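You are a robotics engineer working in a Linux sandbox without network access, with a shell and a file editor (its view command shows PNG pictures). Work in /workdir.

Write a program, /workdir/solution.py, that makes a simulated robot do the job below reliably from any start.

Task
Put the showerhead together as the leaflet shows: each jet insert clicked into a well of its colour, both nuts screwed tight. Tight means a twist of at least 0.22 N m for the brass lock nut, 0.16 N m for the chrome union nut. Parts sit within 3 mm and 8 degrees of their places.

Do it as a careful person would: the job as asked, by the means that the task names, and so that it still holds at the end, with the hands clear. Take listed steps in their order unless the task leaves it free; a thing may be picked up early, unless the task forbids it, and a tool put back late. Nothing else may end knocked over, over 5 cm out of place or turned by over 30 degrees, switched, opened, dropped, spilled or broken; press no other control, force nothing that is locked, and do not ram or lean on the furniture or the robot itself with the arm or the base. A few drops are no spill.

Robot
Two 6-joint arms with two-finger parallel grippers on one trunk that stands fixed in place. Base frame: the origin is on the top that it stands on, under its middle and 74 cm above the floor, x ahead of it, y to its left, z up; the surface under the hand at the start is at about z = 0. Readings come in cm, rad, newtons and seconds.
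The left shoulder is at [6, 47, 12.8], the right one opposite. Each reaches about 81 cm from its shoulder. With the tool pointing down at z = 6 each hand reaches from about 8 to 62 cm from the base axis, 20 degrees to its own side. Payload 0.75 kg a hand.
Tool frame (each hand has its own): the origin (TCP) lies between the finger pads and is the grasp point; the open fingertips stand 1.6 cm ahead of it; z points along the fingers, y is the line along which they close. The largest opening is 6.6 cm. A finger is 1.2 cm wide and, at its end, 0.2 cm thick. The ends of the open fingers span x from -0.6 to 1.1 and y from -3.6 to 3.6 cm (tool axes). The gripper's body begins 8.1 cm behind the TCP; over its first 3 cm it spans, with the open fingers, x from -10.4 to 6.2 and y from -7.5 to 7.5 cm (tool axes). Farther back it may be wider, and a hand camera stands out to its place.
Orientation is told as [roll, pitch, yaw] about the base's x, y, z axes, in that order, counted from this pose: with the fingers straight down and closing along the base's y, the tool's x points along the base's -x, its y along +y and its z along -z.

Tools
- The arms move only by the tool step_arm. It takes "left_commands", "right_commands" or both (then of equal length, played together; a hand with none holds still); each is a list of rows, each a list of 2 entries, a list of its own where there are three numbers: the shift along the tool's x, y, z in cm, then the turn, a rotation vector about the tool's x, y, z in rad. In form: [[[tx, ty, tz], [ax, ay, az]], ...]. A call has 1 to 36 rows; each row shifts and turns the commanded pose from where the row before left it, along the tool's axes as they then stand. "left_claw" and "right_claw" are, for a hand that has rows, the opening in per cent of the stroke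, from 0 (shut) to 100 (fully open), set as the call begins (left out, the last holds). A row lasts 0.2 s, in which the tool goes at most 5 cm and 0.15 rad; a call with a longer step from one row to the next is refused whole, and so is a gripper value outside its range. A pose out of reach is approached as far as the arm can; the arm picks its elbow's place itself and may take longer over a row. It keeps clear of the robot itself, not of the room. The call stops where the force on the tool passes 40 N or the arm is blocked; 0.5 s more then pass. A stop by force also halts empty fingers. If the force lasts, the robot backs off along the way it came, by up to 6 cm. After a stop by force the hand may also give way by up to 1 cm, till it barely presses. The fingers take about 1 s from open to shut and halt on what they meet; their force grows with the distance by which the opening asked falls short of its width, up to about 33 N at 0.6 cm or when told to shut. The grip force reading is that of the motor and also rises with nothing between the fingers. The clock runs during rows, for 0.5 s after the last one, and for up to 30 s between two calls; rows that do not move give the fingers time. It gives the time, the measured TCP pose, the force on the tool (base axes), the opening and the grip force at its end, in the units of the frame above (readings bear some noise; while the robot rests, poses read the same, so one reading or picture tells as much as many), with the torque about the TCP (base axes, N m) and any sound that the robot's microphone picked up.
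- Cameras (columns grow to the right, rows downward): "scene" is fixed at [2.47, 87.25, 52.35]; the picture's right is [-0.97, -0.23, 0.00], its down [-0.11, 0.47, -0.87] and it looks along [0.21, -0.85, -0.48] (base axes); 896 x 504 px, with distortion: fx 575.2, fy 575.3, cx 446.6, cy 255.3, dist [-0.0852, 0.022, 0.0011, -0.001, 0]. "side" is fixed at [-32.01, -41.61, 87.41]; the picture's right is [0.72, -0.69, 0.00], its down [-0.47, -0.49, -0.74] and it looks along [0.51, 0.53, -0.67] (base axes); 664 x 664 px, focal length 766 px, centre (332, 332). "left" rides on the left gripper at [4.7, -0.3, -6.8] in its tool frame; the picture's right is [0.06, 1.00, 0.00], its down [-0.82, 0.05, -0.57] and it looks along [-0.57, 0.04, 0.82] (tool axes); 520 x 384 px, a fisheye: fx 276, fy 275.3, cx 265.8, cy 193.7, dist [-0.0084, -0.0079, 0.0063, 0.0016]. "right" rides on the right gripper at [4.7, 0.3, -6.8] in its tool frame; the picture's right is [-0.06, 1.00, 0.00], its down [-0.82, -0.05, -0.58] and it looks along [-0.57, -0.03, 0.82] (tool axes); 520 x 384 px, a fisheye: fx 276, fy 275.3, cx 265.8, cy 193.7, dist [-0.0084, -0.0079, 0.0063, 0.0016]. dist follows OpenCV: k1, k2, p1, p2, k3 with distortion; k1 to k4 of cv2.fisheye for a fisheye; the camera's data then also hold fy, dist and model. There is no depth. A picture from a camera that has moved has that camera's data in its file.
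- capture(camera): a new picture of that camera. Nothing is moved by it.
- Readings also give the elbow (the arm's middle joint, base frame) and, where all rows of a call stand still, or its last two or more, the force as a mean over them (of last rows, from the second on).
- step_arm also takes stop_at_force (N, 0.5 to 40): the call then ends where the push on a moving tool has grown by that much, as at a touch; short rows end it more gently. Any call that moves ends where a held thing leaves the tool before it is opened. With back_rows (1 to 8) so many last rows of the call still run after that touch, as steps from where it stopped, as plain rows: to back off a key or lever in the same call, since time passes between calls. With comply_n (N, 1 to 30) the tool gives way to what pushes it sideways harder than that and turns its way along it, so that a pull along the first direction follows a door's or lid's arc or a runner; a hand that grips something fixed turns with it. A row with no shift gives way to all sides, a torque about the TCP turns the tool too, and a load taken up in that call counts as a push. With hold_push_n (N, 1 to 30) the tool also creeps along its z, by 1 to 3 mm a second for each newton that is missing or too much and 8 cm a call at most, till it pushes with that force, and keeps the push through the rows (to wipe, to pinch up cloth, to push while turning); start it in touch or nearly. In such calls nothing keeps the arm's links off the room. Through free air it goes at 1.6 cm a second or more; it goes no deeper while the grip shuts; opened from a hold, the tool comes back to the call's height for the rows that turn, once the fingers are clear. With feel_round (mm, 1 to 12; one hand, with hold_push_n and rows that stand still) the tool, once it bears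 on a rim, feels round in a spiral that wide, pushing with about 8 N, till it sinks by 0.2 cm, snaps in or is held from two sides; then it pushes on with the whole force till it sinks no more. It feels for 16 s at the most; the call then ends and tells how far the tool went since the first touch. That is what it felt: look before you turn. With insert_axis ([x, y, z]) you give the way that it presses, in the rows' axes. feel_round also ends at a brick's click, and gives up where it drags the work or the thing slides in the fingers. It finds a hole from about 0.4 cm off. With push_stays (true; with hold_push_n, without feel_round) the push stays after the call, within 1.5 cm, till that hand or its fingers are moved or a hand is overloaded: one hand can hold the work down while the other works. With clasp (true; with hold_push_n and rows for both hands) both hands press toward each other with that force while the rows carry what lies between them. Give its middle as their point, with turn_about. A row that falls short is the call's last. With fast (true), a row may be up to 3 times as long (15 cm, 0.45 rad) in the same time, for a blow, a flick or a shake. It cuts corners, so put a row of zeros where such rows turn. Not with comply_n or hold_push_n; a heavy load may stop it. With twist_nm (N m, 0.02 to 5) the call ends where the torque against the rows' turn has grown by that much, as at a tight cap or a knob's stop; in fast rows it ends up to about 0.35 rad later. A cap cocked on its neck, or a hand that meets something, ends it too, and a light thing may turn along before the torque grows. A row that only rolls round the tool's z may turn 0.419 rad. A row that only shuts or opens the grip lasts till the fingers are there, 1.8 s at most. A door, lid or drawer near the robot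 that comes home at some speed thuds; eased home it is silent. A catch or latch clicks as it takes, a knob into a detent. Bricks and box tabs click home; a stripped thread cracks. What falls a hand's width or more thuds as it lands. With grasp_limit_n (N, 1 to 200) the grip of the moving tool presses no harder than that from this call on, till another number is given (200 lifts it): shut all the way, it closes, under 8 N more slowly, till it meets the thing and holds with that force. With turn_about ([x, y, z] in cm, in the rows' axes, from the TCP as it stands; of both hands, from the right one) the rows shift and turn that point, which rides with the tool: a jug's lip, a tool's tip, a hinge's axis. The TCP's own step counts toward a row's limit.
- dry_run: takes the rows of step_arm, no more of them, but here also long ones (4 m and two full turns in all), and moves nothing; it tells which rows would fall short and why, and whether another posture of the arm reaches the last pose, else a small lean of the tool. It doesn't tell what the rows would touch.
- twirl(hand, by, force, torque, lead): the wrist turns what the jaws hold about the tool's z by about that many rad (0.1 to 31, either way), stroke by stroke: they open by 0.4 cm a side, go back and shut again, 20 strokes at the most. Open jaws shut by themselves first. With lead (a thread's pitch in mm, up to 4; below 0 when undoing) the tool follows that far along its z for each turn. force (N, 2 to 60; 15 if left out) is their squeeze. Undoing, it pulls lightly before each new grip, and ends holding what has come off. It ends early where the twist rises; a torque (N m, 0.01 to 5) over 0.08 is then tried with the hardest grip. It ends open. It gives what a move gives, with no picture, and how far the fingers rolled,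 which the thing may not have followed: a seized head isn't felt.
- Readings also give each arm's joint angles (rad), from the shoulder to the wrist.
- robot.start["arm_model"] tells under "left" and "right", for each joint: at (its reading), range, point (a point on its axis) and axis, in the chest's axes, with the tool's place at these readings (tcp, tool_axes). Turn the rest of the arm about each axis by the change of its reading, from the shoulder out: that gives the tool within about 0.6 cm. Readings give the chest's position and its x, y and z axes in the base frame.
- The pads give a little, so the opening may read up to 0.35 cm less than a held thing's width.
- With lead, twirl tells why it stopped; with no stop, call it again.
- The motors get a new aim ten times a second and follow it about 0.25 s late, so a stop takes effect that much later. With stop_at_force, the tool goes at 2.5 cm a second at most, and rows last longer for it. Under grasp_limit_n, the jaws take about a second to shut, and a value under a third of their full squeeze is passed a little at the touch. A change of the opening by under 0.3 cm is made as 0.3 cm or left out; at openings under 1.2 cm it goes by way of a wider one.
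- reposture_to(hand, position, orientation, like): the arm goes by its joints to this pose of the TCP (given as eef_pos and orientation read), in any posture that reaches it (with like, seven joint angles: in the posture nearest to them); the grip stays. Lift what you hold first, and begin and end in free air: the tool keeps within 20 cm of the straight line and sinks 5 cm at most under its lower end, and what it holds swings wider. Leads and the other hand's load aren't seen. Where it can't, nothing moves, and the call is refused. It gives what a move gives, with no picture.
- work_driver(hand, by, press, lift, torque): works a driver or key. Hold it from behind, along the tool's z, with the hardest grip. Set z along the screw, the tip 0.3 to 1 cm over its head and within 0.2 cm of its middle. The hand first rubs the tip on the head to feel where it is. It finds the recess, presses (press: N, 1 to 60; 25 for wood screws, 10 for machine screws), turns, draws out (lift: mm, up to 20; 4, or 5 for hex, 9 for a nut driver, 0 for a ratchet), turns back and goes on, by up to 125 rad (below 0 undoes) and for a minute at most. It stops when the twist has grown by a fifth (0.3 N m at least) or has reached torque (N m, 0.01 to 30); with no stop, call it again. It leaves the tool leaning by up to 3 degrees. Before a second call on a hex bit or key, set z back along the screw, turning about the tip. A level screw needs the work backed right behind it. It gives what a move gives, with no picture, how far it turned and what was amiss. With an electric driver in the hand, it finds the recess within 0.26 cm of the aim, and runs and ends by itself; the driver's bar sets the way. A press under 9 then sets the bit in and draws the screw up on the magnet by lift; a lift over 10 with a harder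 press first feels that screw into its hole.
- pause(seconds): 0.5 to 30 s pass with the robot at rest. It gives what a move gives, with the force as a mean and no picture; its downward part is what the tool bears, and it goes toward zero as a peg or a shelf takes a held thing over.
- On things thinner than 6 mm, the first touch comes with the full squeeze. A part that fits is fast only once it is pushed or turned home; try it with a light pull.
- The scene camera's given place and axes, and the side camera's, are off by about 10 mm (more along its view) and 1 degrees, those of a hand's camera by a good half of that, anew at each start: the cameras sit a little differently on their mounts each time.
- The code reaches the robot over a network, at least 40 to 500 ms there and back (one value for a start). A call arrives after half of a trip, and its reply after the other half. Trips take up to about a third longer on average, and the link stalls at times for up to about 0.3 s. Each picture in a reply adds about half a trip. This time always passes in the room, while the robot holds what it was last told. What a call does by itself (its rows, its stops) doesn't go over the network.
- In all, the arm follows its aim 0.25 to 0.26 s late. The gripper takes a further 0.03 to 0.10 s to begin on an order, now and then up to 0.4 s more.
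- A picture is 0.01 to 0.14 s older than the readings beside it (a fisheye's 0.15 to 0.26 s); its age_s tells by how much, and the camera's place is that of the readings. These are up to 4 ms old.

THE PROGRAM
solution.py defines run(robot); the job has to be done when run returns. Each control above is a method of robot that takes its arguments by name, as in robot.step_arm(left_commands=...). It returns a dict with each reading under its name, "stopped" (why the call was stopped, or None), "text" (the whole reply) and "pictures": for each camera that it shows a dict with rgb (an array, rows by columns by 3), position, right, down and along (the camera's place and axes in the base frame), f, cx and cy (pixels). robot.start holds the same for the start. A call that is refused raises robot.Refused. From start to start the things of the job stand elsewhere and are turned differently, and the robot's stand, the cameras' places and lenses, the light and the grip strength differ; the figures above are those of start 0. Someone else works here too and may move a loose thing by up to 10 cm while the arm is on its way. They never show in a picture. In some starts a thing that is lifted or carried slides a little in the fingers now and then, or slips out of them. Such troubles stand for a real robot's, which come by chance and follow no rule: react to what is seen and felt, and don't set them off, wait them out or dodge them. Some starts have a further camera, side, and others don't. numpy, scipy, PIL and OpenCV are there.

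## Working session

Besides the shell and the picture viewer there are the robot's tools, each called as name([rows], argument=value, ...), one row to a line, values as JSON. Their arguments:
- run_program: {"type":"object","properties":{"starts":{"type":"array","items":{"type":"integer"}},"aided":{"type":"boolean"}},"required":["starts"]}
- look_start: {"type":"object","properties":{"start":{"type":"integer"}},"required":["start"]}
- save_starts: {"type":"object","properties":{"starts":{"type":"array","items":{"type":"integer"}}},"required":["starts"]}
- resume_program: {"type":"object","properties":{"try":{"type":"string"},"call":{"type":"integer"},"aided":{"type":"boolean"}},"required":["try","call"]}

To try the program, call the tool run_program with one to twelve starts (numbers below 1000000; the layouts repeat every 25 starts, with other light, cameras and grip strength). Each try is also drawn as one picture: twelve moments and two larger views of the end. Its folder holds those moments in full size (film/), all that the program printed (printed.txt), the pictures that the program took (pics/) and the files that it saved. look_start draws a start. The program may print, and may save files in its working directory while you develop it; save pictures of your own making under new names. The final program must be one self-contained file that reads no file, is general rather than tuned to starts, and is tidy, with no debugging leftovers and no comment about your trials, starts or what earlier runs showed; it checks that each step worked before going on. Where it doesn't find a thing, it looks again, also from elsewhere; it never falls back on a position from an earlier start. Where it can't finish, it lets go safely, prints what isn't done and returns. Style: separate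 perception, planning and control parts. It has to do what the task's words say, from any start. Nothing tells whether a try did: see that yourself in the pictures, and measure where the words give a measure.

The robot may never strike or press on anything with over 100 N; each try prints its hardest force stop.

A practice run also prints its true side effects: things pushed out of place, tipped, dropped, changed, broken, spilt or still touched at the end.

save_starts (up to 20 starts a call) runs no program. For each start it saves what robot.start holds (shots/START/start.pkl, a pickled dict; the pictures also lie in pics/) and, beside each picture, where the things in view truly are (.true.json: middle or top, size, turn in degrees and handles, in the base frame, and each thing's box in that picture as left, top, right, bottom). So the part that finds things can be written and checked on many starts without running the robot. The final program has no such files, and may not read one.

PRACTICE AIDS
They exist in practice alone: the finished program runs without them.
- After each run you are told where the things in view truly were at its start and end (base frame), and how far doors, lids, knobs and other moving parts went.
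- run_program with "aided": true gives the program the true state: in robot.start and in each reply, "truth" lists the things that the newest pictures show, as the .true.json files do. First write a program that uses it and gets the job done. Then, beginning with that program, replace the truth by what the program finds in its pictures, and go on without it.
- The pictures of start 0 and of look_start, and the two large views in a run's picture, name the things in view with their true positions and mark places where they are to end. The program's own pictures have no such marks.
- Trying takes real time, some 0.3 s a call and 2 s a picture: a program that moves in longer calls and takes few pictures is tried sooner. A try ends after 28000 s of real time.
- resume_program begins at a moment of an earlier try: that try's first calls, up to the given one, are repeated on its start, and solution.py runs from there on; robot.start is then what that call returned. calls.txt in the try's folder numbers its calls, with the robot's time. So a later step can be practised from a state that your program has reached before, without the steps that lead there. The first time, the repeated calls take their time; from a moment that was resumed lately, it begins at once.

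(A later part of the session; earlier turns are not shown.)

```bash
cd /workdir && cat src/20_pictures.py src/30_kit.py
```

```text
# =============================================================================
# Perception: pictures, and fitting outlines to them
# =============================================================================

# Mixes of red, green and blue that are higher on a paint than on what lies around it.
CONTRAST = {"green": (-0.5, 1.0, -0.5), "orange": (0.7, -0.1, -0.6), "red": (0.8, -0.6, -0.2),
            "brass": (0.55, 0.25, -0.8), "blue": (-0.8, 0.0, 0.8), "dark": (-0.2, -0.2, -0.2),
            "white": (0.3, 0.2, 0.1), "metal": (0.0, 0.0, 0.0)}
# Hue range in degrees and least saturation.
COLOURS = {"green": (95, 170, 0.27), "orange": (14, 33, 0.47), "red": (-20, 14, 0.42),
           "brass": (27, 75, 0.45), "blue": (190, 235, 0.2)}

Outline = namedtuple("Outline", "points tangents outwards contrasts")
Fit = namedtuple("Fit", "pose information matched share")


class View:
    """A picture from a hand's fisheye camera, with where that camera truly was."""

    def __init__(self, picture, model, joints, opening):
        self.focal = np.array([picture["f"], picture["fy"]])
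        self.centre = np.array([picture["cx"], picture["cy"]])
        self.distortion = np.r_[np.asarray(picture["dist"], float)[::-1], 1.0]
        axes = squared_up(np.array([picture["right"], picture["down"], picture["along"]]).T)
        read_tool = frame(picture["position"], axes) @ inverse(model.given_seat)
        self.model = model
        self.readings = model.joints_at(read_tool, joints)
        self.opening = opening
        self.rgb = cv2.GaussianBlur(np.asarray(picture["rgb"], np.float32), (0, 0), 0.7)
        self.size = np.array(self.rgb.shape[1::-1])
        hsv = cv2.cvtColor(cv2.GaussianBlur(self.rgb, (0, 0), 0.6) / 255, cv2.COLOR_RGB2HSV)
        self.hue, self.saturation, self.value = (hsv[..., 0] + 60) % 360 - 60, hsv[..., 1], hsv[..., 2]
        self.relocate()

    def relocate(self):
        """Takes up the arm's latest calibration, and marks the pixels that show neither fingers nor dark corners."""
        self.tool = self.model.tool(self.readings)
        self.pose = self.tool @ self.model.seat()
        self.eye = self.pose[:3, 3]
        self.clear = np.zeros(self.value.shape, np.uint8)
        cv2.circle(self.clear, tuple(int(c) for c in self.centre), int(1.02 * self.focal[0]), 1, -1)
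        for finger in finger_corners(self.opening):
            for piece in zip(finger, finger[1:]):
                hull = cv2.convexHull(np.rint(self.project(apply(self.tool, np.vstack(piece)))).astype(np.int32))
                cv2.fillConvexPoly(self.clear, hull, 0)
        self.clear = cv2.erode(self.clear, np.ones((7, 7)), borderValue=0)

    def project(self, points):
        local = (np.asarray(points, float) - self.eye) @ self.pose[:3, :3]
        off_axis = np.hypot(local[..., 0], local[..., 1]) + 1e-12
        angle = np.minimum(np.arctan2(off_axis, local[..., 2]), 1.5)
        scale = angle * np.polyval(self.distortion, angle ** 2) / off_axis
        return local[..., :2] * scale[..., None] * self.focal + self.centre

    def rays(self, pixels):
        flat = (np.asarray(pixels, float) - self.centre) / self.focal
        bent = angle = np.linalg.norm(flat, axis=-1) + 1e-12
        for _ in range(3):
            angle = bent / np.polyval(self.distortion, angle ** 2)
        local = np.concatenate([flat * (np.sin(angle) / bent)[..., None], np.cos(angle)[..., None]], -1)
        return local @ self.pose[:3, :3].T

    def on_level(self, pixels, height):
        """Where the rays through these pixels meet a level plane."""
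        rays = self.rays(pixels)
        return self.eye + rays * ((height - self.eye[2]) / np.minimum(rays[..., 2], -0.02))[..., None]

    @staticmethod
    def sample(image, pixels):
        """The image at pixels given as a table of rows by columns by 2."""
        return cv2.remap(image, np.asarray(pixels, np.float32), None, cv2.INTER_LINEAR)

    def shows(self, points):
        """Which points are in the picture and not behind a finger."""
        index = np.clip(np.rint(self.project(points)).astype(int), 0, self.size - 1)
        local = apply(inverse(self.tool), points)
        between_fingers = (np.abs(local[..., 1]) < self.opening / 2 + 0.03) & (np.abs(local[..., 2]) < 2.5)
        return (self.clear[index[..., 1], index[..., 0]] > 0) | (between_fingers & (np.abs(local[..., 0]) < 3))

    def mask(self, colour):
        low, high, saturation = COLOURS[colour]
        return (self.hue > low) & (self.hue < high) & (self.saturation > saturation) & (self.value > 0.08)

    def normals(self, outline):
        """An outline's pixels, and its outward normals in the picture."""
        pixels = self.project(outline.points)
        along = unit(self.project(outline.points + 0.01 * outline.tangents) - pixels)
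        normals = np.c_[along[:, 1], -along[:, 0]]
        side = ((self.project(outline.points + 0.01 * outline.outwards) - pixels) * normals).sum(1)
        return pixels, normals * np.where(side < 0, -1.0, 1.0)[:, None]

    def snap(self, pixels, normals, contrasts, reach):
        """For each pixel, the offset along its normal to the best edge within reach, and that edge's strength.

        An edge is a fall of the given colour mix; with a mix of zero, any change of colour.
        """
        steps = np.arange(-reach - 1.0, reach + 1.01, 0.5)
        profile = self.sample(self.rgb, pixels[:, None] + steps[None, :, None] * normals[:, None])
        fall = profile[:, :-2] - profile[:, 2:]
        strength = np.where(contrasts.any(1)[:, None], np.einsum("nsc,nc->ns", fall, contrasts),
                            0.35 * np.linalg.norm(fall, axis=2))
        nearness = 1.0 - 0.5 * (steps[2:-2] / (reach + 0.5)) ** 2
        peaks = (strength[:, 1:-1] >= strength[:, :-2]) & (strength[:, 1:-1] > strength[:, 2:])
        best = (strength[:, 1:-1] * nearness * peaks).argmax(1)
        rows = np.arange(len(pixels))
        before, peak, after = (strength[rows, best + k] for k in range(3))
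        offsets = steps[best + 2] + 0.25 * (before - after) / np.minimum(before - 2 * peak + after, -1e-6)
        return np.where(peaks[rows, best], offsets, 0.0), np.where(peaks[rows, best], peak, 0.0)


def circle(count):
    angles = (np.arange(count) + 0.5) * 2 * np.pi / count
    return np.c_[np.cos(angles), np.sin(angles), np.zeros(count)]


def finger_corners(opening):
    """The corners of each cut through each finger, in the tool's frame."""
    cuts = np.array([[[x, opening / 2 + y, z] for x in (back, front) for y in (inner, outer)]
                     for z, back, front, inner, outer in FINGER])
    return cuts, cuts * [1, -1, 1]


def seen_part(view, pose, outline):
    """An outline given in a thing's own frame, placed at its pose and cut down to what the view shows."""
    points = apply(pose, outline.points)
    seen = view.shows(points)
    return Outline(points[seen], outline.tangents[seen] @ pose[:3, :3].T, outline.outwards[seen] @ pose[:3, :3].T,
                   outline.contrasts[seen])


def edge_equations(view, outline, origin, reach):
    """Offsets from an outline to the picture's edges, their strengths, and their slopes by a nudge about origin."""
    if len(outline.points) == 0:
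        return np.zeros((0, 8))
    pixels, normals = view.normals(outline)
    slopes = np.array([((view.project(outline.points + 1e-3 * axis) - pixels) * normals).sum(1) / 1e-3
                       for axis in np.eye(3)]).T
    return np.c_[np.transpose(view.snap(pixels, normals, outline.contrasts, reach)),
                 slopes, cross(outline.points - origin, slopes)]


def align(views, outline_at, pose, reaches, doubts=None):
    """Moves a thing's pose until its outline lies on the edges in the views.

    outline_at(view, pose) gives the outline. doubts(pose) gives what speaks against a pose
    beforehand, as numbers in units of their spread. reaches are the search widths in pixels.
    """
    damping = np.diag([0.3] * 3 + [10.0] * 3)
    for reach in reaches:
        table = np.vstack([edge_equations(view, outline_at(view, pose), pose[:3, 3], reach) for view in views])
        offsets, strengths, slopes = table[:, 0], table[:, 1], table[:, 2:]
        known, pull = damping, np.zeros(6)
        if doubts is not None:
            doubt = doubts(pose)
            change = np.array([(doubts(nudged(pose, 1e-4 * step)) - doubt) / 1e-4 for step in np.eye(6)]).T
            known, pull = damping + change.T @ change, -change.T @ doubt
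        step, spread = np.zeros(6), max(0.5, reach / 3)
        for _ in range(4):
            weights = np.clip((strengths - 1.5) / 4.0, 0, 1) / (spread ** 2 + (offsets - slopes @ step) ** 2) / 3
            information = slopes.T @ (weights[:, None] * slopes) + known
            step = np.linalg.solve(information, slopes.T @ (weights * offsets) + pull)
        pose = nudged(pose, step)
    matched = int(((strengths > 2.5) & (np.abs(offsets - slopes @ step) < 1.0)).sum())
    return Fit(pose, information, matched, matched / max(len(offsets), 1))
# =============================================================================
# Perception: the board with the face plate, and the arms' calibration on it
# =============================================================================

class Kit:
    """The work board and the face plate in its holder."""

    def __init__(self, place, colours):
        self.place = np.array(place, float)
        self.colours = list(colours)

    @property
    def pose(self):
        return frame(self.place[:3], rotation(UP * self.place[3]))

    @staticmethod
    def well_layout(height):
        return np.array([WELL_CIRCLE * heading(k * np.pi / 3) + height * UP for k in range(6)])

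    def wells(self, height=WELL_FLOOR):
        return apply(self.pose, self.well_layout(height))

    def stem(self, height=STEM_TOP):
        return apply(self.pose, height * UP)

    def off_board(self, points):
        """How far points lie outside the board's outline; below zero inside it."""
        return (np.abs(apply(inverse(self.pose), points)[..., :2] - BOARD_MIDDLE) - BOARD_HALF).max(-1)

    def ground(self, point):
        return self.place[2] + (BOARD_TOP if self.off_board(point) < 0 else 0.0)

    def wells_outline(self, view, pose):
        eye, ring, lines = apply(inverse(pose), view.eye), circle(28), []
        for well, colour in zip(self.well_layout(0.0), self.colours):
            far_side = ring @ (well - eye * [1, 1, 0]) > -WELL_RADIUS
            heights = np.where(far_side, WELL_TOP, WELL_FLOOR + 0.2)
            lines.append((well + WELL_RADIUS * ring + heights[:, None] * UP, ring, colour))
            lines.append((well + 1.03 * ring + WELL_FLOOR * UP, ring, "dark"))
        lines.append((0.53 * ring + STEM_TOP * UP, ring, "dark"))
        return seen_part(view, pose, level_outline(lines))

    def whole_outline(self, view, pose):
        half, lines = BOARD_HALF - BOARD_MARGIN, []
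        for outward in ([1, 0], [-1, 0], [0, 1], [0, -1]):
            spots = BOARD_MIDDLE + half * outward + np.linspace(-0.97, 0.97, 50)[:, None] * np.abs(outward[::-1]) * half
            lines.append((np.c_[spots, np.full(50, BOARD_TOP)], np.tile([*outward, 0.0], (50, 1)), "blue"))
        return Outline(*map(np.vstack, zip(self.wells_outline(view, pose), seen_part(view, pose, level_outline(lines)))))

    def sight(self, view, guess):
        """The kit's pose as a view shows it, or None."""
        fit = align([view], self.wells_outline, guess, (4, 5, 3), lambda pose: difference(pose, guess)[3:] / 0.03)
        if fit.matched < 100:
            return None
        fit = align([view], self.whole_outline, fit.pose, (10, 6, 3, 2))
        return fit if fit.share > 0.55 else None


def level_outline(lines):
    """An outline from level lines, each given as points, outward directions and the paint inside."""
    outwards = np.vstack([line[1] for line in lines])
    return Outline(np.vstack([line[0] for line in lines]), cross(UP, outwards), outwards,
                   np.vstack([np.tile(CONTRAST[line[2]], (len(line[0]), 1)) for line in lines]))


def fingers_outline(view, tool):
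    """The edges of the open fingers that stand out against what lies behind them."""
    lines = []
    for cuts, side in zip(finger_corners(view.opening), (1, -1)):
        for start, end, count, outward in ((cuts[1, 3], cuts[0, 3], 20, (1, 0.3 * side, 0.5)),
                                           (cuts[0, 2], cuts[0, 0], 8, (0, -side, 0.2)),
                                           (cuts[0, 0], cuts[2, 0], 20, (-0.3, -side, 0))):
            lines.append([np.linspace(start, end, count + 4)[2:-2]]
                         + [np.tile(row, (count, 1)) for row in (end - start, outward, CONTRAST["dark"])])
    points, tangents, outwards, contrasts = map(np.vstack, zip(*lines))
    return Outline(apply(tool, points), tangents @ tool[:3, :3].T, outwards @ tool[:3, :3].T, contrasts)


def sight_fingers(view):
    """The tool's pose as its own camera shows it, or None."""
    outline = fingers_outline(view, view.tool)
    shifts = np.stack(np.meshgrid(*[np.arange(-1.5, 1.51, 0.15)] * 3), -1).reshape(-1, 1, 3)
    pixels, normals = view.project(outline.points + shifts), view.normals(outline)[1]
    brightness = np.log(view.value + 0.03)
    rises = view.sample(brightness, pixels + 4 * normals) - view.sample(brightness, pixels - 4 * normals)
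    guess = shifted(view.tool, shifts[np.clip(rises, -0.6, 0.6).mean(1).argmax(), 0])
    fit = align([view], fingers_outline, guess, (5, 4, 3, 2), lambda pose: difference(pose, guess)[3:] / 0.01)
    return fit if fit.share > 0.6 else None


def find_wells(view):
    """Six wells in a ring, as (middle, bearing of the first, {index: (pixel, colour)}); or None."""
    pitch, span = 0.2, np.arange(-36.0, 36.0, 0.2)
    origin = view.on_level([view.centre[0], 0.5 * view.centre[1]], WELL_TOP - 0.2)
    grid = origin + np.stack([*np.meshgrid(span, span), np.zeros((len(span), len(span)))], -1)
    pixels = view.project(grid)
    radius = np.hypot(*np.meshgrid(np.arange(-11, 12), np.arange(-11, 12))) * pitch
    ring, rest = (radius > 1.1) & (radius < 1.65), (radius < 0.8) | ((radius > 2.0) & (radius < 2.3))
    kernel = (ring / ring.sum() - rest / rest.sum()).astype(np.float32)
    spots = []
    for colour in ("green", "orange"):
        low, high, _ = COLOURS[colour]
        paint = (view.hue > low) & (view.hue < high + 8) & (view.saturation > (0.2 if colour == "green" else 0.36))
        answer = cv2.filter2D(view.sample((paint * view.clear).astype(np.float32), pixels), -1, kernel)
        for row, column in np.argwhere((answer > 0.25) & (answer == cv2.dilate(answer, np.ones((15, 15))))):
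            spots.append((complex(*grid[row, column, :2]), pixels[row, column], colour, answer[row, column]))
    spots = sorted(spots, key=lambda spot: -spot[3])[:24]
    places, sixth = np.array([spot[0] for spot in spots]), np.exp(1j * np.pi / 3 * np.arange(6))
    best, best_score = None, 0.0
    for first, second in itertools.permutations(places, 2):
        if abs(abs(second - first) - WELL_CIRCLE) > 0.8:
            continue
        middle = first + (second - first) * sixth[1]
        misses = np.abs(middle + (first - middle) * sixth[:, None] - places)
        found = {k: spots[miss.argmin()] for k, miss in enumerate(misses) if miss.min() < 1.0}
        score = sum(spot[3] for spot in found.values())
        if len(found) >= 5 and score > best_score:
            best_score = score
            best = (np.array([middle.real, middle.imag]), float(np.angle(first - middle)),
                    {k: spot[1:3] for k, spot in found.items()})
    return best


def pose_from_wells(view, guess, wells):
    """The kit's pose that fits the wells' pixels, near a guess."""
    points = Kit.well_layout(WELL_TOP - 0.2)[list(wells)]
    pixels = np.array([pixel for pixel, _ in wells.values()])

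    def misses(step):
        return np.r_[(view.project(apply(nudged(guess, step), points)) - pixels).ravel(), step / ([3.0] * 3 + [0.05] * 3)]

    return nudged(guess, least_squares(misses, np.zeros(6), loss="soft_l1", x_scale=[1, 1, 1, 0.05, 0.05, 0.05]).x)


def renumbered(wells, by):
    return {(index - by) % 6: well for index, well in wells.items()}


def find_kit(view):
    """The kit from a picture that shows all six wells, turned so that its board covers what is blue; or None."""
    ring = find_wells(view)
    if ring is None or len(ring[2]) < 6:
        return None
    middle, yaw, wells = ring
    blue = view.mask("blue").astype(np.float32)
    ground = np.stack(np.meshgrid(np.arange(-36.0, 36.5), np.arange(-36.0, 36.5), [BOARD_TOP]), -1)[:, :, 0]
    board = (np.abs(ground[..., :2] - BOARD_MIDDLE) < BOARD_HALF).all(-1)
    choices = []
    for k in range(6):
        turned = renumbered(wells, k)
        kit = Kit([*middle, 0.0, yaw + k * np.pi / 3], [turned[i][1] for i in range(6)])
        fit = kit.sight(view, pose_from_wells(view, kit.pose, turned))
        if fit is not None:
            points = apply(fit.pose, ground)
            seen = view.shows(points) & (np.linalg.norm(ground, axis=-1) > 9.0)
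            choices.append((np.mean((view.sample(blue, view.project(points)) > 0.5)[seen] == board[seen]), k, kit))
    agreement, _, kit = max(choices, default=(0.0, 0, None))
    return kit if agreement > 0.7 else None


class Sighting:
    """A fitted pose as it lay before the camera, and how sure each of its six numbers is."""

    def __init__(self, view, fit, floor):
        self.model, self.readings, self.camera, self.pose = view.model, view.readings, view.pose, fit.pose
        self.whiten = np.linalg.inv(np.linalg.cholesky(np.linalg.inv(fit.information) + np.diag(floor) ** 2))

    def misses(self, in_camera):
        return self.whiten @ difference(self.camera @ in_camera, self.pose)


class Calibration:
    """Finds the arms' errors and the kit's place from what the hand cameras show of the kit and the fingers."""

    def __init__(self):
        self.kit = None
        self.of_kit, self.of_fingers = [], []

    def add_fingers(self, view):
        fit = sight_fingers(view)
        if fit is not None:
            self.of_fingers.append(Sighting(view, fit, [0.03] * 3 + [0.02] * 3))
            self.solve()
            view.relocate()
        return fit is not None

    def add_kit(self, view):
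        self.kit = self.kit or find_kit(view)
        if self.kit is None:
            return False
        guess, ring = self.kit.pose, find_wells(view)
        if ring is not None:
            guess = pose_from_wells(view, guess, renumbered(ring[2], round((self.kit.place[3] - ring[1]) / (np.pi / 3))))
        fit = self.kit.sight(view, guess)
        if fit is not None:
            self.of_kit.append(Sighting(view, fit, [0.025] * 3 + [0.0015] * 3))
            self.solve()
            view.relocate()
        return fit is not None

    def solve(self):
        models = list(dict.fromkeys(sighting.model for sighting in self.of_kit + self.of_fingers))
        kit, count = self.kit or Kit(np.zeros(4), []), len(ArmModel.SPREAD)

        def misses(values):
            kit.place = values[:4].copy()
            for k, model in enumerate(models):
                model.errors = values[4 + k * count:][:count].copy()
            return np.concatenate([s.misses(inverse(s.model.camera(s.readings)) @ kit.pose) for s in self.of_kit]
                                  + [s.misses(inverse(s.model.seat())) for s in self.of_fingers]
                                  + [values[4:], [values[2] / 0.1], (values[:4] - start[:4]) / 100])

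        start = np.concatenate([kit.place] + [model.errors for model in models])
        values = least_squares(misses, start, loss="soft_l1", f_scale=3.0, x_scale="jac", max_nfev=12).x
        self.misses = misses(values)[:6 * len(self.of_kit + self.of_fingers)]
```

```bash
cd /workdir && cat src/40_shapes.py src/60_arm.py build.py
```

```text
# =============================================================================
# Perception: the parts' shapes
# =============================================================================

class Shape:
    """A turned part. Its frame has the origin in the middle of its foot and z along its axis.

    The profile runs from the top down round the outside, as (radius, height, paint of the next stretch).
    """

    def __init__(self, name, profile):
        self.name = name
        self.corners = np.array([corner[:2] for corner in profile], float)
        self.paints = [corner[2] for corner in profile[:-1]]
        self.contrasts = np.array([CONTRAST[paint] for paint in self.paints] + [(0.0, 0.0, 0.0)])
        self.radius, self.height = self.corners.max(0)

    def cast(self, eye, rays):
        """Which stretch of the profile each ray meets first (-1 for none), and how far from the eye."""
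        (r0, z0), (dr, dz) = self.corners[:-1].T, np.diff(self.corners, axis=0).T
        dz = np.where(np.abs(dz) < 1e-3, 1e-3, dz)
        rise = rays[:, 2:] + 1e-9
        slope = rays[:, :2, None] / rise[:, None]
        start, change = eye[:2, None] + slope * (z0 - eye[2]), slope * dz
        a = (change ** 2).sum(1) - dr ** 2 + 1e-12
        b = (start * change).sum(1) - r0 * dr
        root = b ** 2 - a * ((start ** 2).sum(1) - r0 ** 2)
        shares = (-b + np.array([-1, 1])[:, None, None] * np.sqrt(np.maximum(root, 0))) / a
        distances = (z0 + shares * dz - eye[2]) / rise
        distances = np.where((root >= 0) & (shares >= 0) & (shares <= 1) & (distances > 0), distances, np.inf).min(0)
        nearest = distances.min(1)
        return np.where(np.isfinite(nearest), distances.argmin(1), -1), nearest

    def lines(self, eye):
        """Points and tangents on the rims and on the flanks' contours; and which lie on a sharp rim."""
        points, tangents, sharp = [], [], []
        stretches = np.diff(self.corners, axis=0)
        for k, (radius, height) in enumerate(self.corners):
            if radius > 0:
                ring = circle(int(np.clip(32 * radius, 12, 90)))
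                points.append(radius * ring + height * UP)
                tangents.append(cross(UP, ring))
                bend = unit(stretches[k - 1]) @ unit(stretches[k % len(stretches)])
                sharp.append(np.full(len(ring), bend < 0.5))
        for (radius, height), (dr, dz) in zip(self.corners, stretches):
            cosine = (radius + dr / min(dz, -1e-6) * (eye[2] - height)) / (np.hypot(*eye[:2]) + 1e-9)
            if dz < -0.25 and abs(cosine) < 0.97:
                count = int(-5 * dz) + 1
                for side in (1, -1):
                    outward = heading(bearing(eye) + side * np.arccos(cosine))
                    shares = (np.arange(count)[:, None] + 0.5) / count
                    points.append((radius + shares * dr) * outward + (height + shares * dz) * UP)
                    tangents.append(np.tile(dr * outward + dz * UP, (count, 1)))
                    sharp.append(np.zeros(count, bool))
        return np.vstack(points), unit(np.vstack(tangents)), np.concatenate(sharp)

    def outline(self, view, pose):
        """The edges that a view shows of the part at this pose."""
        eye = apply(inverse(pose), view.eye)
        points, tangents, sharp = self.lines(eye)
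        distances = np.linalg.norm(points - eye, axis=1)
        outwards = unit(cross(points - eye, tangents))
        (inside, near), (outside, far), (before, _), (beyond, _) = (
            self.cast(eye, unit(points - eye + pixels / view.focal[0] * distances[:, None] * outwards))
            for pixels in (-0.05, 0.05, -1.2, 1.2))
        contrasts = self.contrasts[before] - self.contrasts[beyond]
        on_top = np.abs(np.minimum(near, far) - distances) < 0.2
        steps = np.abs(np.minimum(near, 1e3) - np.minimum(far, 1e3)) > 0.4
        painted = (self.contrasts[inside] != self.contrasts[outside]).any(1)
        keep = on_top & (steps | painted | (sharp & (inside != outside) & (before >= 0) & (beyond >= 0)))
        return seen_part(view, pose, Outline(points[keep], tangents[keep], outwards[keep], contrasts[keep]))

    def lowest(self, pose):
        """The height of the part's lowest point."""
        upright = pose[2, 2]
        return pose[2, 3] + (self.corners @ [-np.sqrt(max(1 - upright ** 2, 0.0) + 1e-6), upright]).min()

    def middle(self, pose):
        return apply(pose, self.height / 2 * UP)


def insert_shape(colour):
    return Shape(colour + " jet insert", [
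        (0, 1.9, "dark"), (0.28, 1.9, colour), (0.46, 1.9, "dark"), (0.79, 1.9, colour), (1.13, 1.9, colour),
        (1.2, 1.83, colour), (1.2, 0.12, colour), (1.08, 0, colour), (0, 0)])


INSERTS = {colour: insert_shape(colour) for colour in ("green", "orange")}
DISC = Shape("spreader disc", [
    (0.95, 0.2, "metal"), (0.95, 1.8, "white"), (1.69, 1.8, "white"), (1.69, 0.41, "white"), (5.98, 0.41, "white"),
    (5.98, 0, "white"), (1.1, 0, "metal"), (0.95, 0.2)])
SHELL = Shape("back shell", [
    (0.95, 3.55, "metal"), (0.95, 4.7, "metal"), (2.02, 4.7, "metal"), (2.02, 3.55, "metal"), (6.7, 2.3, "metal"),
    (6.95, 1.9, "metal"), (6.95, 0, "metal"), (6.7, 0, "metal"), (6.6, 2.1, "metal"), (0.95, 3.55)])
WASHER = Shape("rubber washer", [
    (0.92, 0.3, "dark"), (0.92, 0.53, "dark"), (1.58, 0.53, "dark"), (1.66, 0.45, "dark"), (1.66, 0.08, "dark"),
    (1.58, 0, "dark"), (1.0, 0, "dark"), (0.92, 0.3)])
LOCK_NUT = Shape("brass lock nut", [
    (0, 2.06, "dark"), (0.48, 2.06, "brass"), (1.29, 2.06, "brass"), (1.29, 2.6, "brass"), (1.47, 2.6, "brass"),
    (1.47, 1.38, "brass"), (1.86, 1.38, "brass"), (1.86, 0, "brass"), (0.85, 0, "dark"), (0, 0)])
STRAINER = Shape("red strainer", [
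    (0, 1.38, "metal"), (0.47, 1.38, "metal"), (0.65, 1.2, "metal"), (0.65, 0.19, "red"), (1.15, 0.19, "red"),
    (1.15, 0, "red"), (0, 0)])
SWIVEL = Shape("brass swivel", [
    (0, 4.4, "dark"), (0.5, 4.4, "brass"), (0.68, 4.4, "brass"), (0.79, 4.29, "brass"), (0.79, 2.0, "brass"),
    (1.04, 2.0, "brass"), (1.17, 1.55, "brass"), (1.11, 0, "brass"), (0.81, 0, "dark"), (0, 0)])
UNION_NUT = Shape("chrome union nut", [
    (0, 3.2, "dark"), (0.88, 3.2, "metal"), (1.87, 3.2, "metal"), (1.88, 0, "metal"), (1.55, 0, "dark"), (0, 0)])
# =============================================================================
# Control: one arm
# =============================================================================

class Arm:
    """Moves a tool to true poses, making up for the joints' friction.

    Friction acts like play: a joint only follows once its command leads by a few mrad. The arm
    keeps track of how much of that play is taken up, and leads the command accordingly.
    """

    PLAY = np.array([0.003, 0.011, 0.0075, 0.003, 0.0033, 0.002])
    STIFFNESS = np.array([100.0, 530.0, 170.0, 40.0, 90.0, 30.0])
    MOST_LEAD = 0.12
    ROW_SHIFT, ROW_TURN, ROWS = 3.6, 0.115, 36

    def __init__(self, robot, side):
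        self.robot, self.side = robot, side
        self.model = ArmModel(robot.start, side)
        self.bias = np.zeros(6)
        self.read(robot.start)
        self.aim = self.joints.copy()

    def read(self, reply):
        self.reply = reply
        axes = Rotation.from_euler("xyz", reply[self.side + "_orientation"]).as_matrix() @ FINGERS_DOWN
        joints = np.array(reply[self.side + "_joint angles"])[self.model.used]
        exact = self.model.joints_at(frame(reply[self.side + "_eef_pos"], axes), joints)
        self.joints = joints if exact is None else exact
        self.opening = reply[self.side + "_gripper_width"]
        self.force = np.array(reply.get(self.side + "_mean force", reply[self.side + "_contact_force"]))

    @property
    def pose(self):
        return self.model.tool(self.joints)

    def look(self):
        picture = self.robot.capture(camera=self.side)["pictures"][self.side]
        return View(picture, self.model, self.joints, self.opening)

    def step(self, rows, opening=None, **options):
        if opening is not None:
            options[self.side + "_claw"] = float(np.clip(100 * opening / FULL_OPENING, 0, 100))
        self.read(self.robot.step_arm(**{self.side + "_commands": rows}, **options))
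        return self.reply

    def rows_through(self, aims):
        """Rows that take the command through these joint aims."""
        rows, previous = [], self.model.chain(self.aim)[0]
        for aim in aims:
            pose = self.model.chain(aim)[0]
            move = inverse(previous) @ pose
            shift, turn = move[:3, 3], rotation_vector(move[:3, :3])
            parts = int(max(np.linalg.norm(shift) / 4.9, np.linalg.norm(turn) / 0.148)) + 1
            for k in range(parts):
                rows.append([(rotation(-turn * k / parts) @ shift / parts).tolist(), (turn / parts).tolist()])
            previous = pose
        return rows

    def command(self, aims, opening=None, rest=0, **options):
        """Takes the command through joint aims; tells whether the arm went along to the end."""
        rows = self.rows_through(aims) + [STILL] * rest
        for part in np.array_split(np.arange(len(rows)), -(-len(rows) // self.ROWS)):
            reply = self.step([rows[i] for i in part], opening, **options)
            if reply["stopped"] or "out of reach" in reply["text"]:
                self.start_afresh()
                return False
            opening = None
        self.aim = aims[-1]
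        if np.abs(self.aim - self.joints).max() > self.MOST_LEAD:
            self.start_afresh()
            return False
        return True

    def start_afresh(self):
        """After the robot has set the command by itself, takes it to lie where the tool is."""
        self.aim = self.joints.copy()

    def follow(self, path, opening=None, rest=0, **options):
        """Goes through joint readings, one a row; tells whether it got to the end unstopped."""
        direction, previous, turning_point, aims = np.zeros(6), self.joints, self.joints, [self.aim]
        for joints in path:
            moves = np.abs(joints - previous) > 0.0006
            turning_point = np.where(moves & (np.sign(joints - previous) != direction), previous, turning_point)
            direction = np.where(moves, np.sign(joints - previous), direction)
            previous = np.where(moves, joints, previous)
            aims.append(np.where(direction != 0, joints + self.bias + self.PLAY * direction, self.aim))
        aims[0] = (aims[0] + aims[1]) / 2
        if not self.command(aims, opening, rest, **options):
            return False
        if np.linalg.norm(self.force) < 4.5:
            lead = self.aim - self.joints
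            trust = np.clip((self.joints - turning_point) * direction / 0.015, 0.0, 1.0) * np.where(
                np.abs(self.joints - turning_point) < 0.04, 0.5, 1.0)
            self.bias = np.clip(self.bias + trust * (lead - self.PLAY * direction - self.bias),
                                lead - 1.15 * self.PLAY, lead + 1.15 * self.PLAY)
        return True

    def push(self, force):
        """Leads the command so that the tool's push on what it touches comes nearer to straight down with this force."""
        jacobian = self.model.jacobian(self.joints, apply(self.pose, FINGERTIP))[:3] / 100
        step = jacobian.T @ (self.force - force * UP) / self.STIFFNESS * [0, 1, 1, 0, 1, 0]
        return self.command([self.aim + share * step for share in (0.3, 0.6, 0.85, 1.0)], rest=3)

    def path(self, poses, pace=1.0):
        """Joint readings, one a row, through the tool poses; None where one is out of reach."""
        knots, here, joints = [self.joints], self.pose, self.joints
        lengths = [0.0]
        for pose in poses:
            near = np.abs(difference(pose, here)[3:]).max() < 0.3 and flat_distance(pose[:3, 3], here[:3, 3]) < 8
            goal = self.model.readings_for(pose, joints if near else None)
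            if goal is None:
                return None
            leg = leg_between(self.model, here, joints, pose, goal)
            if leg is None:
                return None
            for between, between_joints in leg:
                step = difference(between, here)
                lengths.append(lengths[-1] + 1e-6 + max(np.linalg.norm(step[:3]) / self.ROW_SHIFT,
                                                        np.linalg.norm(step[3:]) / self.ROW_TURN) / pace)
                knots.append(between_joints)
                here, joints = between, between_joints
        speeds = np.r_[np.ones(int(lengths[-1]) + 1), 0.4, 0.1]
        marks = np.cumsum(speeds) / speeds.sum() * lengths[-1]
        return list(np.array([np.interp(marks, lengths, column) for column in np.array(knots).T]).T)

    def move(self, *poses, pace=1.0, opening=None, **options):
        path = self.path(poses, pace)
        if path is None:
            raise Trouble(f"the {self.side} arm cannot reach where it has to go")
        return self.follow(path, opening, **options)

    def settle(self, goal, point=FINGERTIP, tolerance=(0.06, 0.15)):
        """Brings a point of the tool to goal, to within a level and an upright tolerance; gives what is missing."""
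        for attempt in range(8):
            here = apply(self.pose, point)
            miss = goal - here
            if attempt == 7 or (np.hypot(*miss[:2]) < tolerance[0] and abs(miss[2]) < tolerance[1]):
                return miss
            outward = heading(bearing(here - self.model.shoulder))
            axes = np.array([cross(UP, outward), UP, outward])
            errors, jacobian = axes @ miss, axes @ self.model.jacobian(self.joints, here)[:3]
            wanted = np.abs(errors) > [0.55 * tolerance[0], 0.8 * tolerance[1], 0.55 * tolerance[0]]
            wanted[2] |= wanted[1]
            joints = np.array([0, 1, 4 if abs(errors[2]) < 0.3 else 2])[wanted]
            step = np.zeros(6)
            step[joints] = np.linalg.solve(jacobian[wanted][:, joints], errors[wanted])
            self.follow([self.joints + share * step for share in (0.4, 0.75, 1.0)])


STILL = [[0.0, 0.0, 0.0], [0.0, 0.0, 0.0]]


def leg_between(model, start, start_joints, goal, goal_joints):
    """Poses and joint readings along a way that sweeps round the shoulder and turns as the joints would."""
    a, b = start[:3, 3] - model.shoulder, goal[:3, 3] - model.shoulder
    count = int(max(np.linalg.norm(b - a) / 2.5, np.abs(goal_joints - start_joints).max() / 0.15)) + 1
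    leg = []
    for share in np.arange(1, count) / count:
        joints = start_joints + share * (goal_joints - start_joints)
        radius = (1 - share) * np.hypot(*a[:2]) + share * np.hypot(*b[:2])
        direction = heading((1 - share) * bearing(a) + share * bearing(b))
        pose = frame(model.shoulder + radius * direction + UP * (a[2] + share * (b[2] - a[2])),
                     model.tool(joints)[:3, :3])
        joints = model.readings_for(pose, joints)
        if joints is None:
            return None
        leg.append((pose, joints))
    return leg + [(goal, goal_joints)]
import glob,sys
s='\n\n'.join(open(f).read().rstrip('\n')+'\n' for f in sorted(glob.glob('/workdir/src/*.py')))
open('/workdir/sol.py','w').write(s)
if 'final' in sys.argv: open('/workdir/solution.py','w').write(s)
print(len(s.splitlines()),'lines')
```

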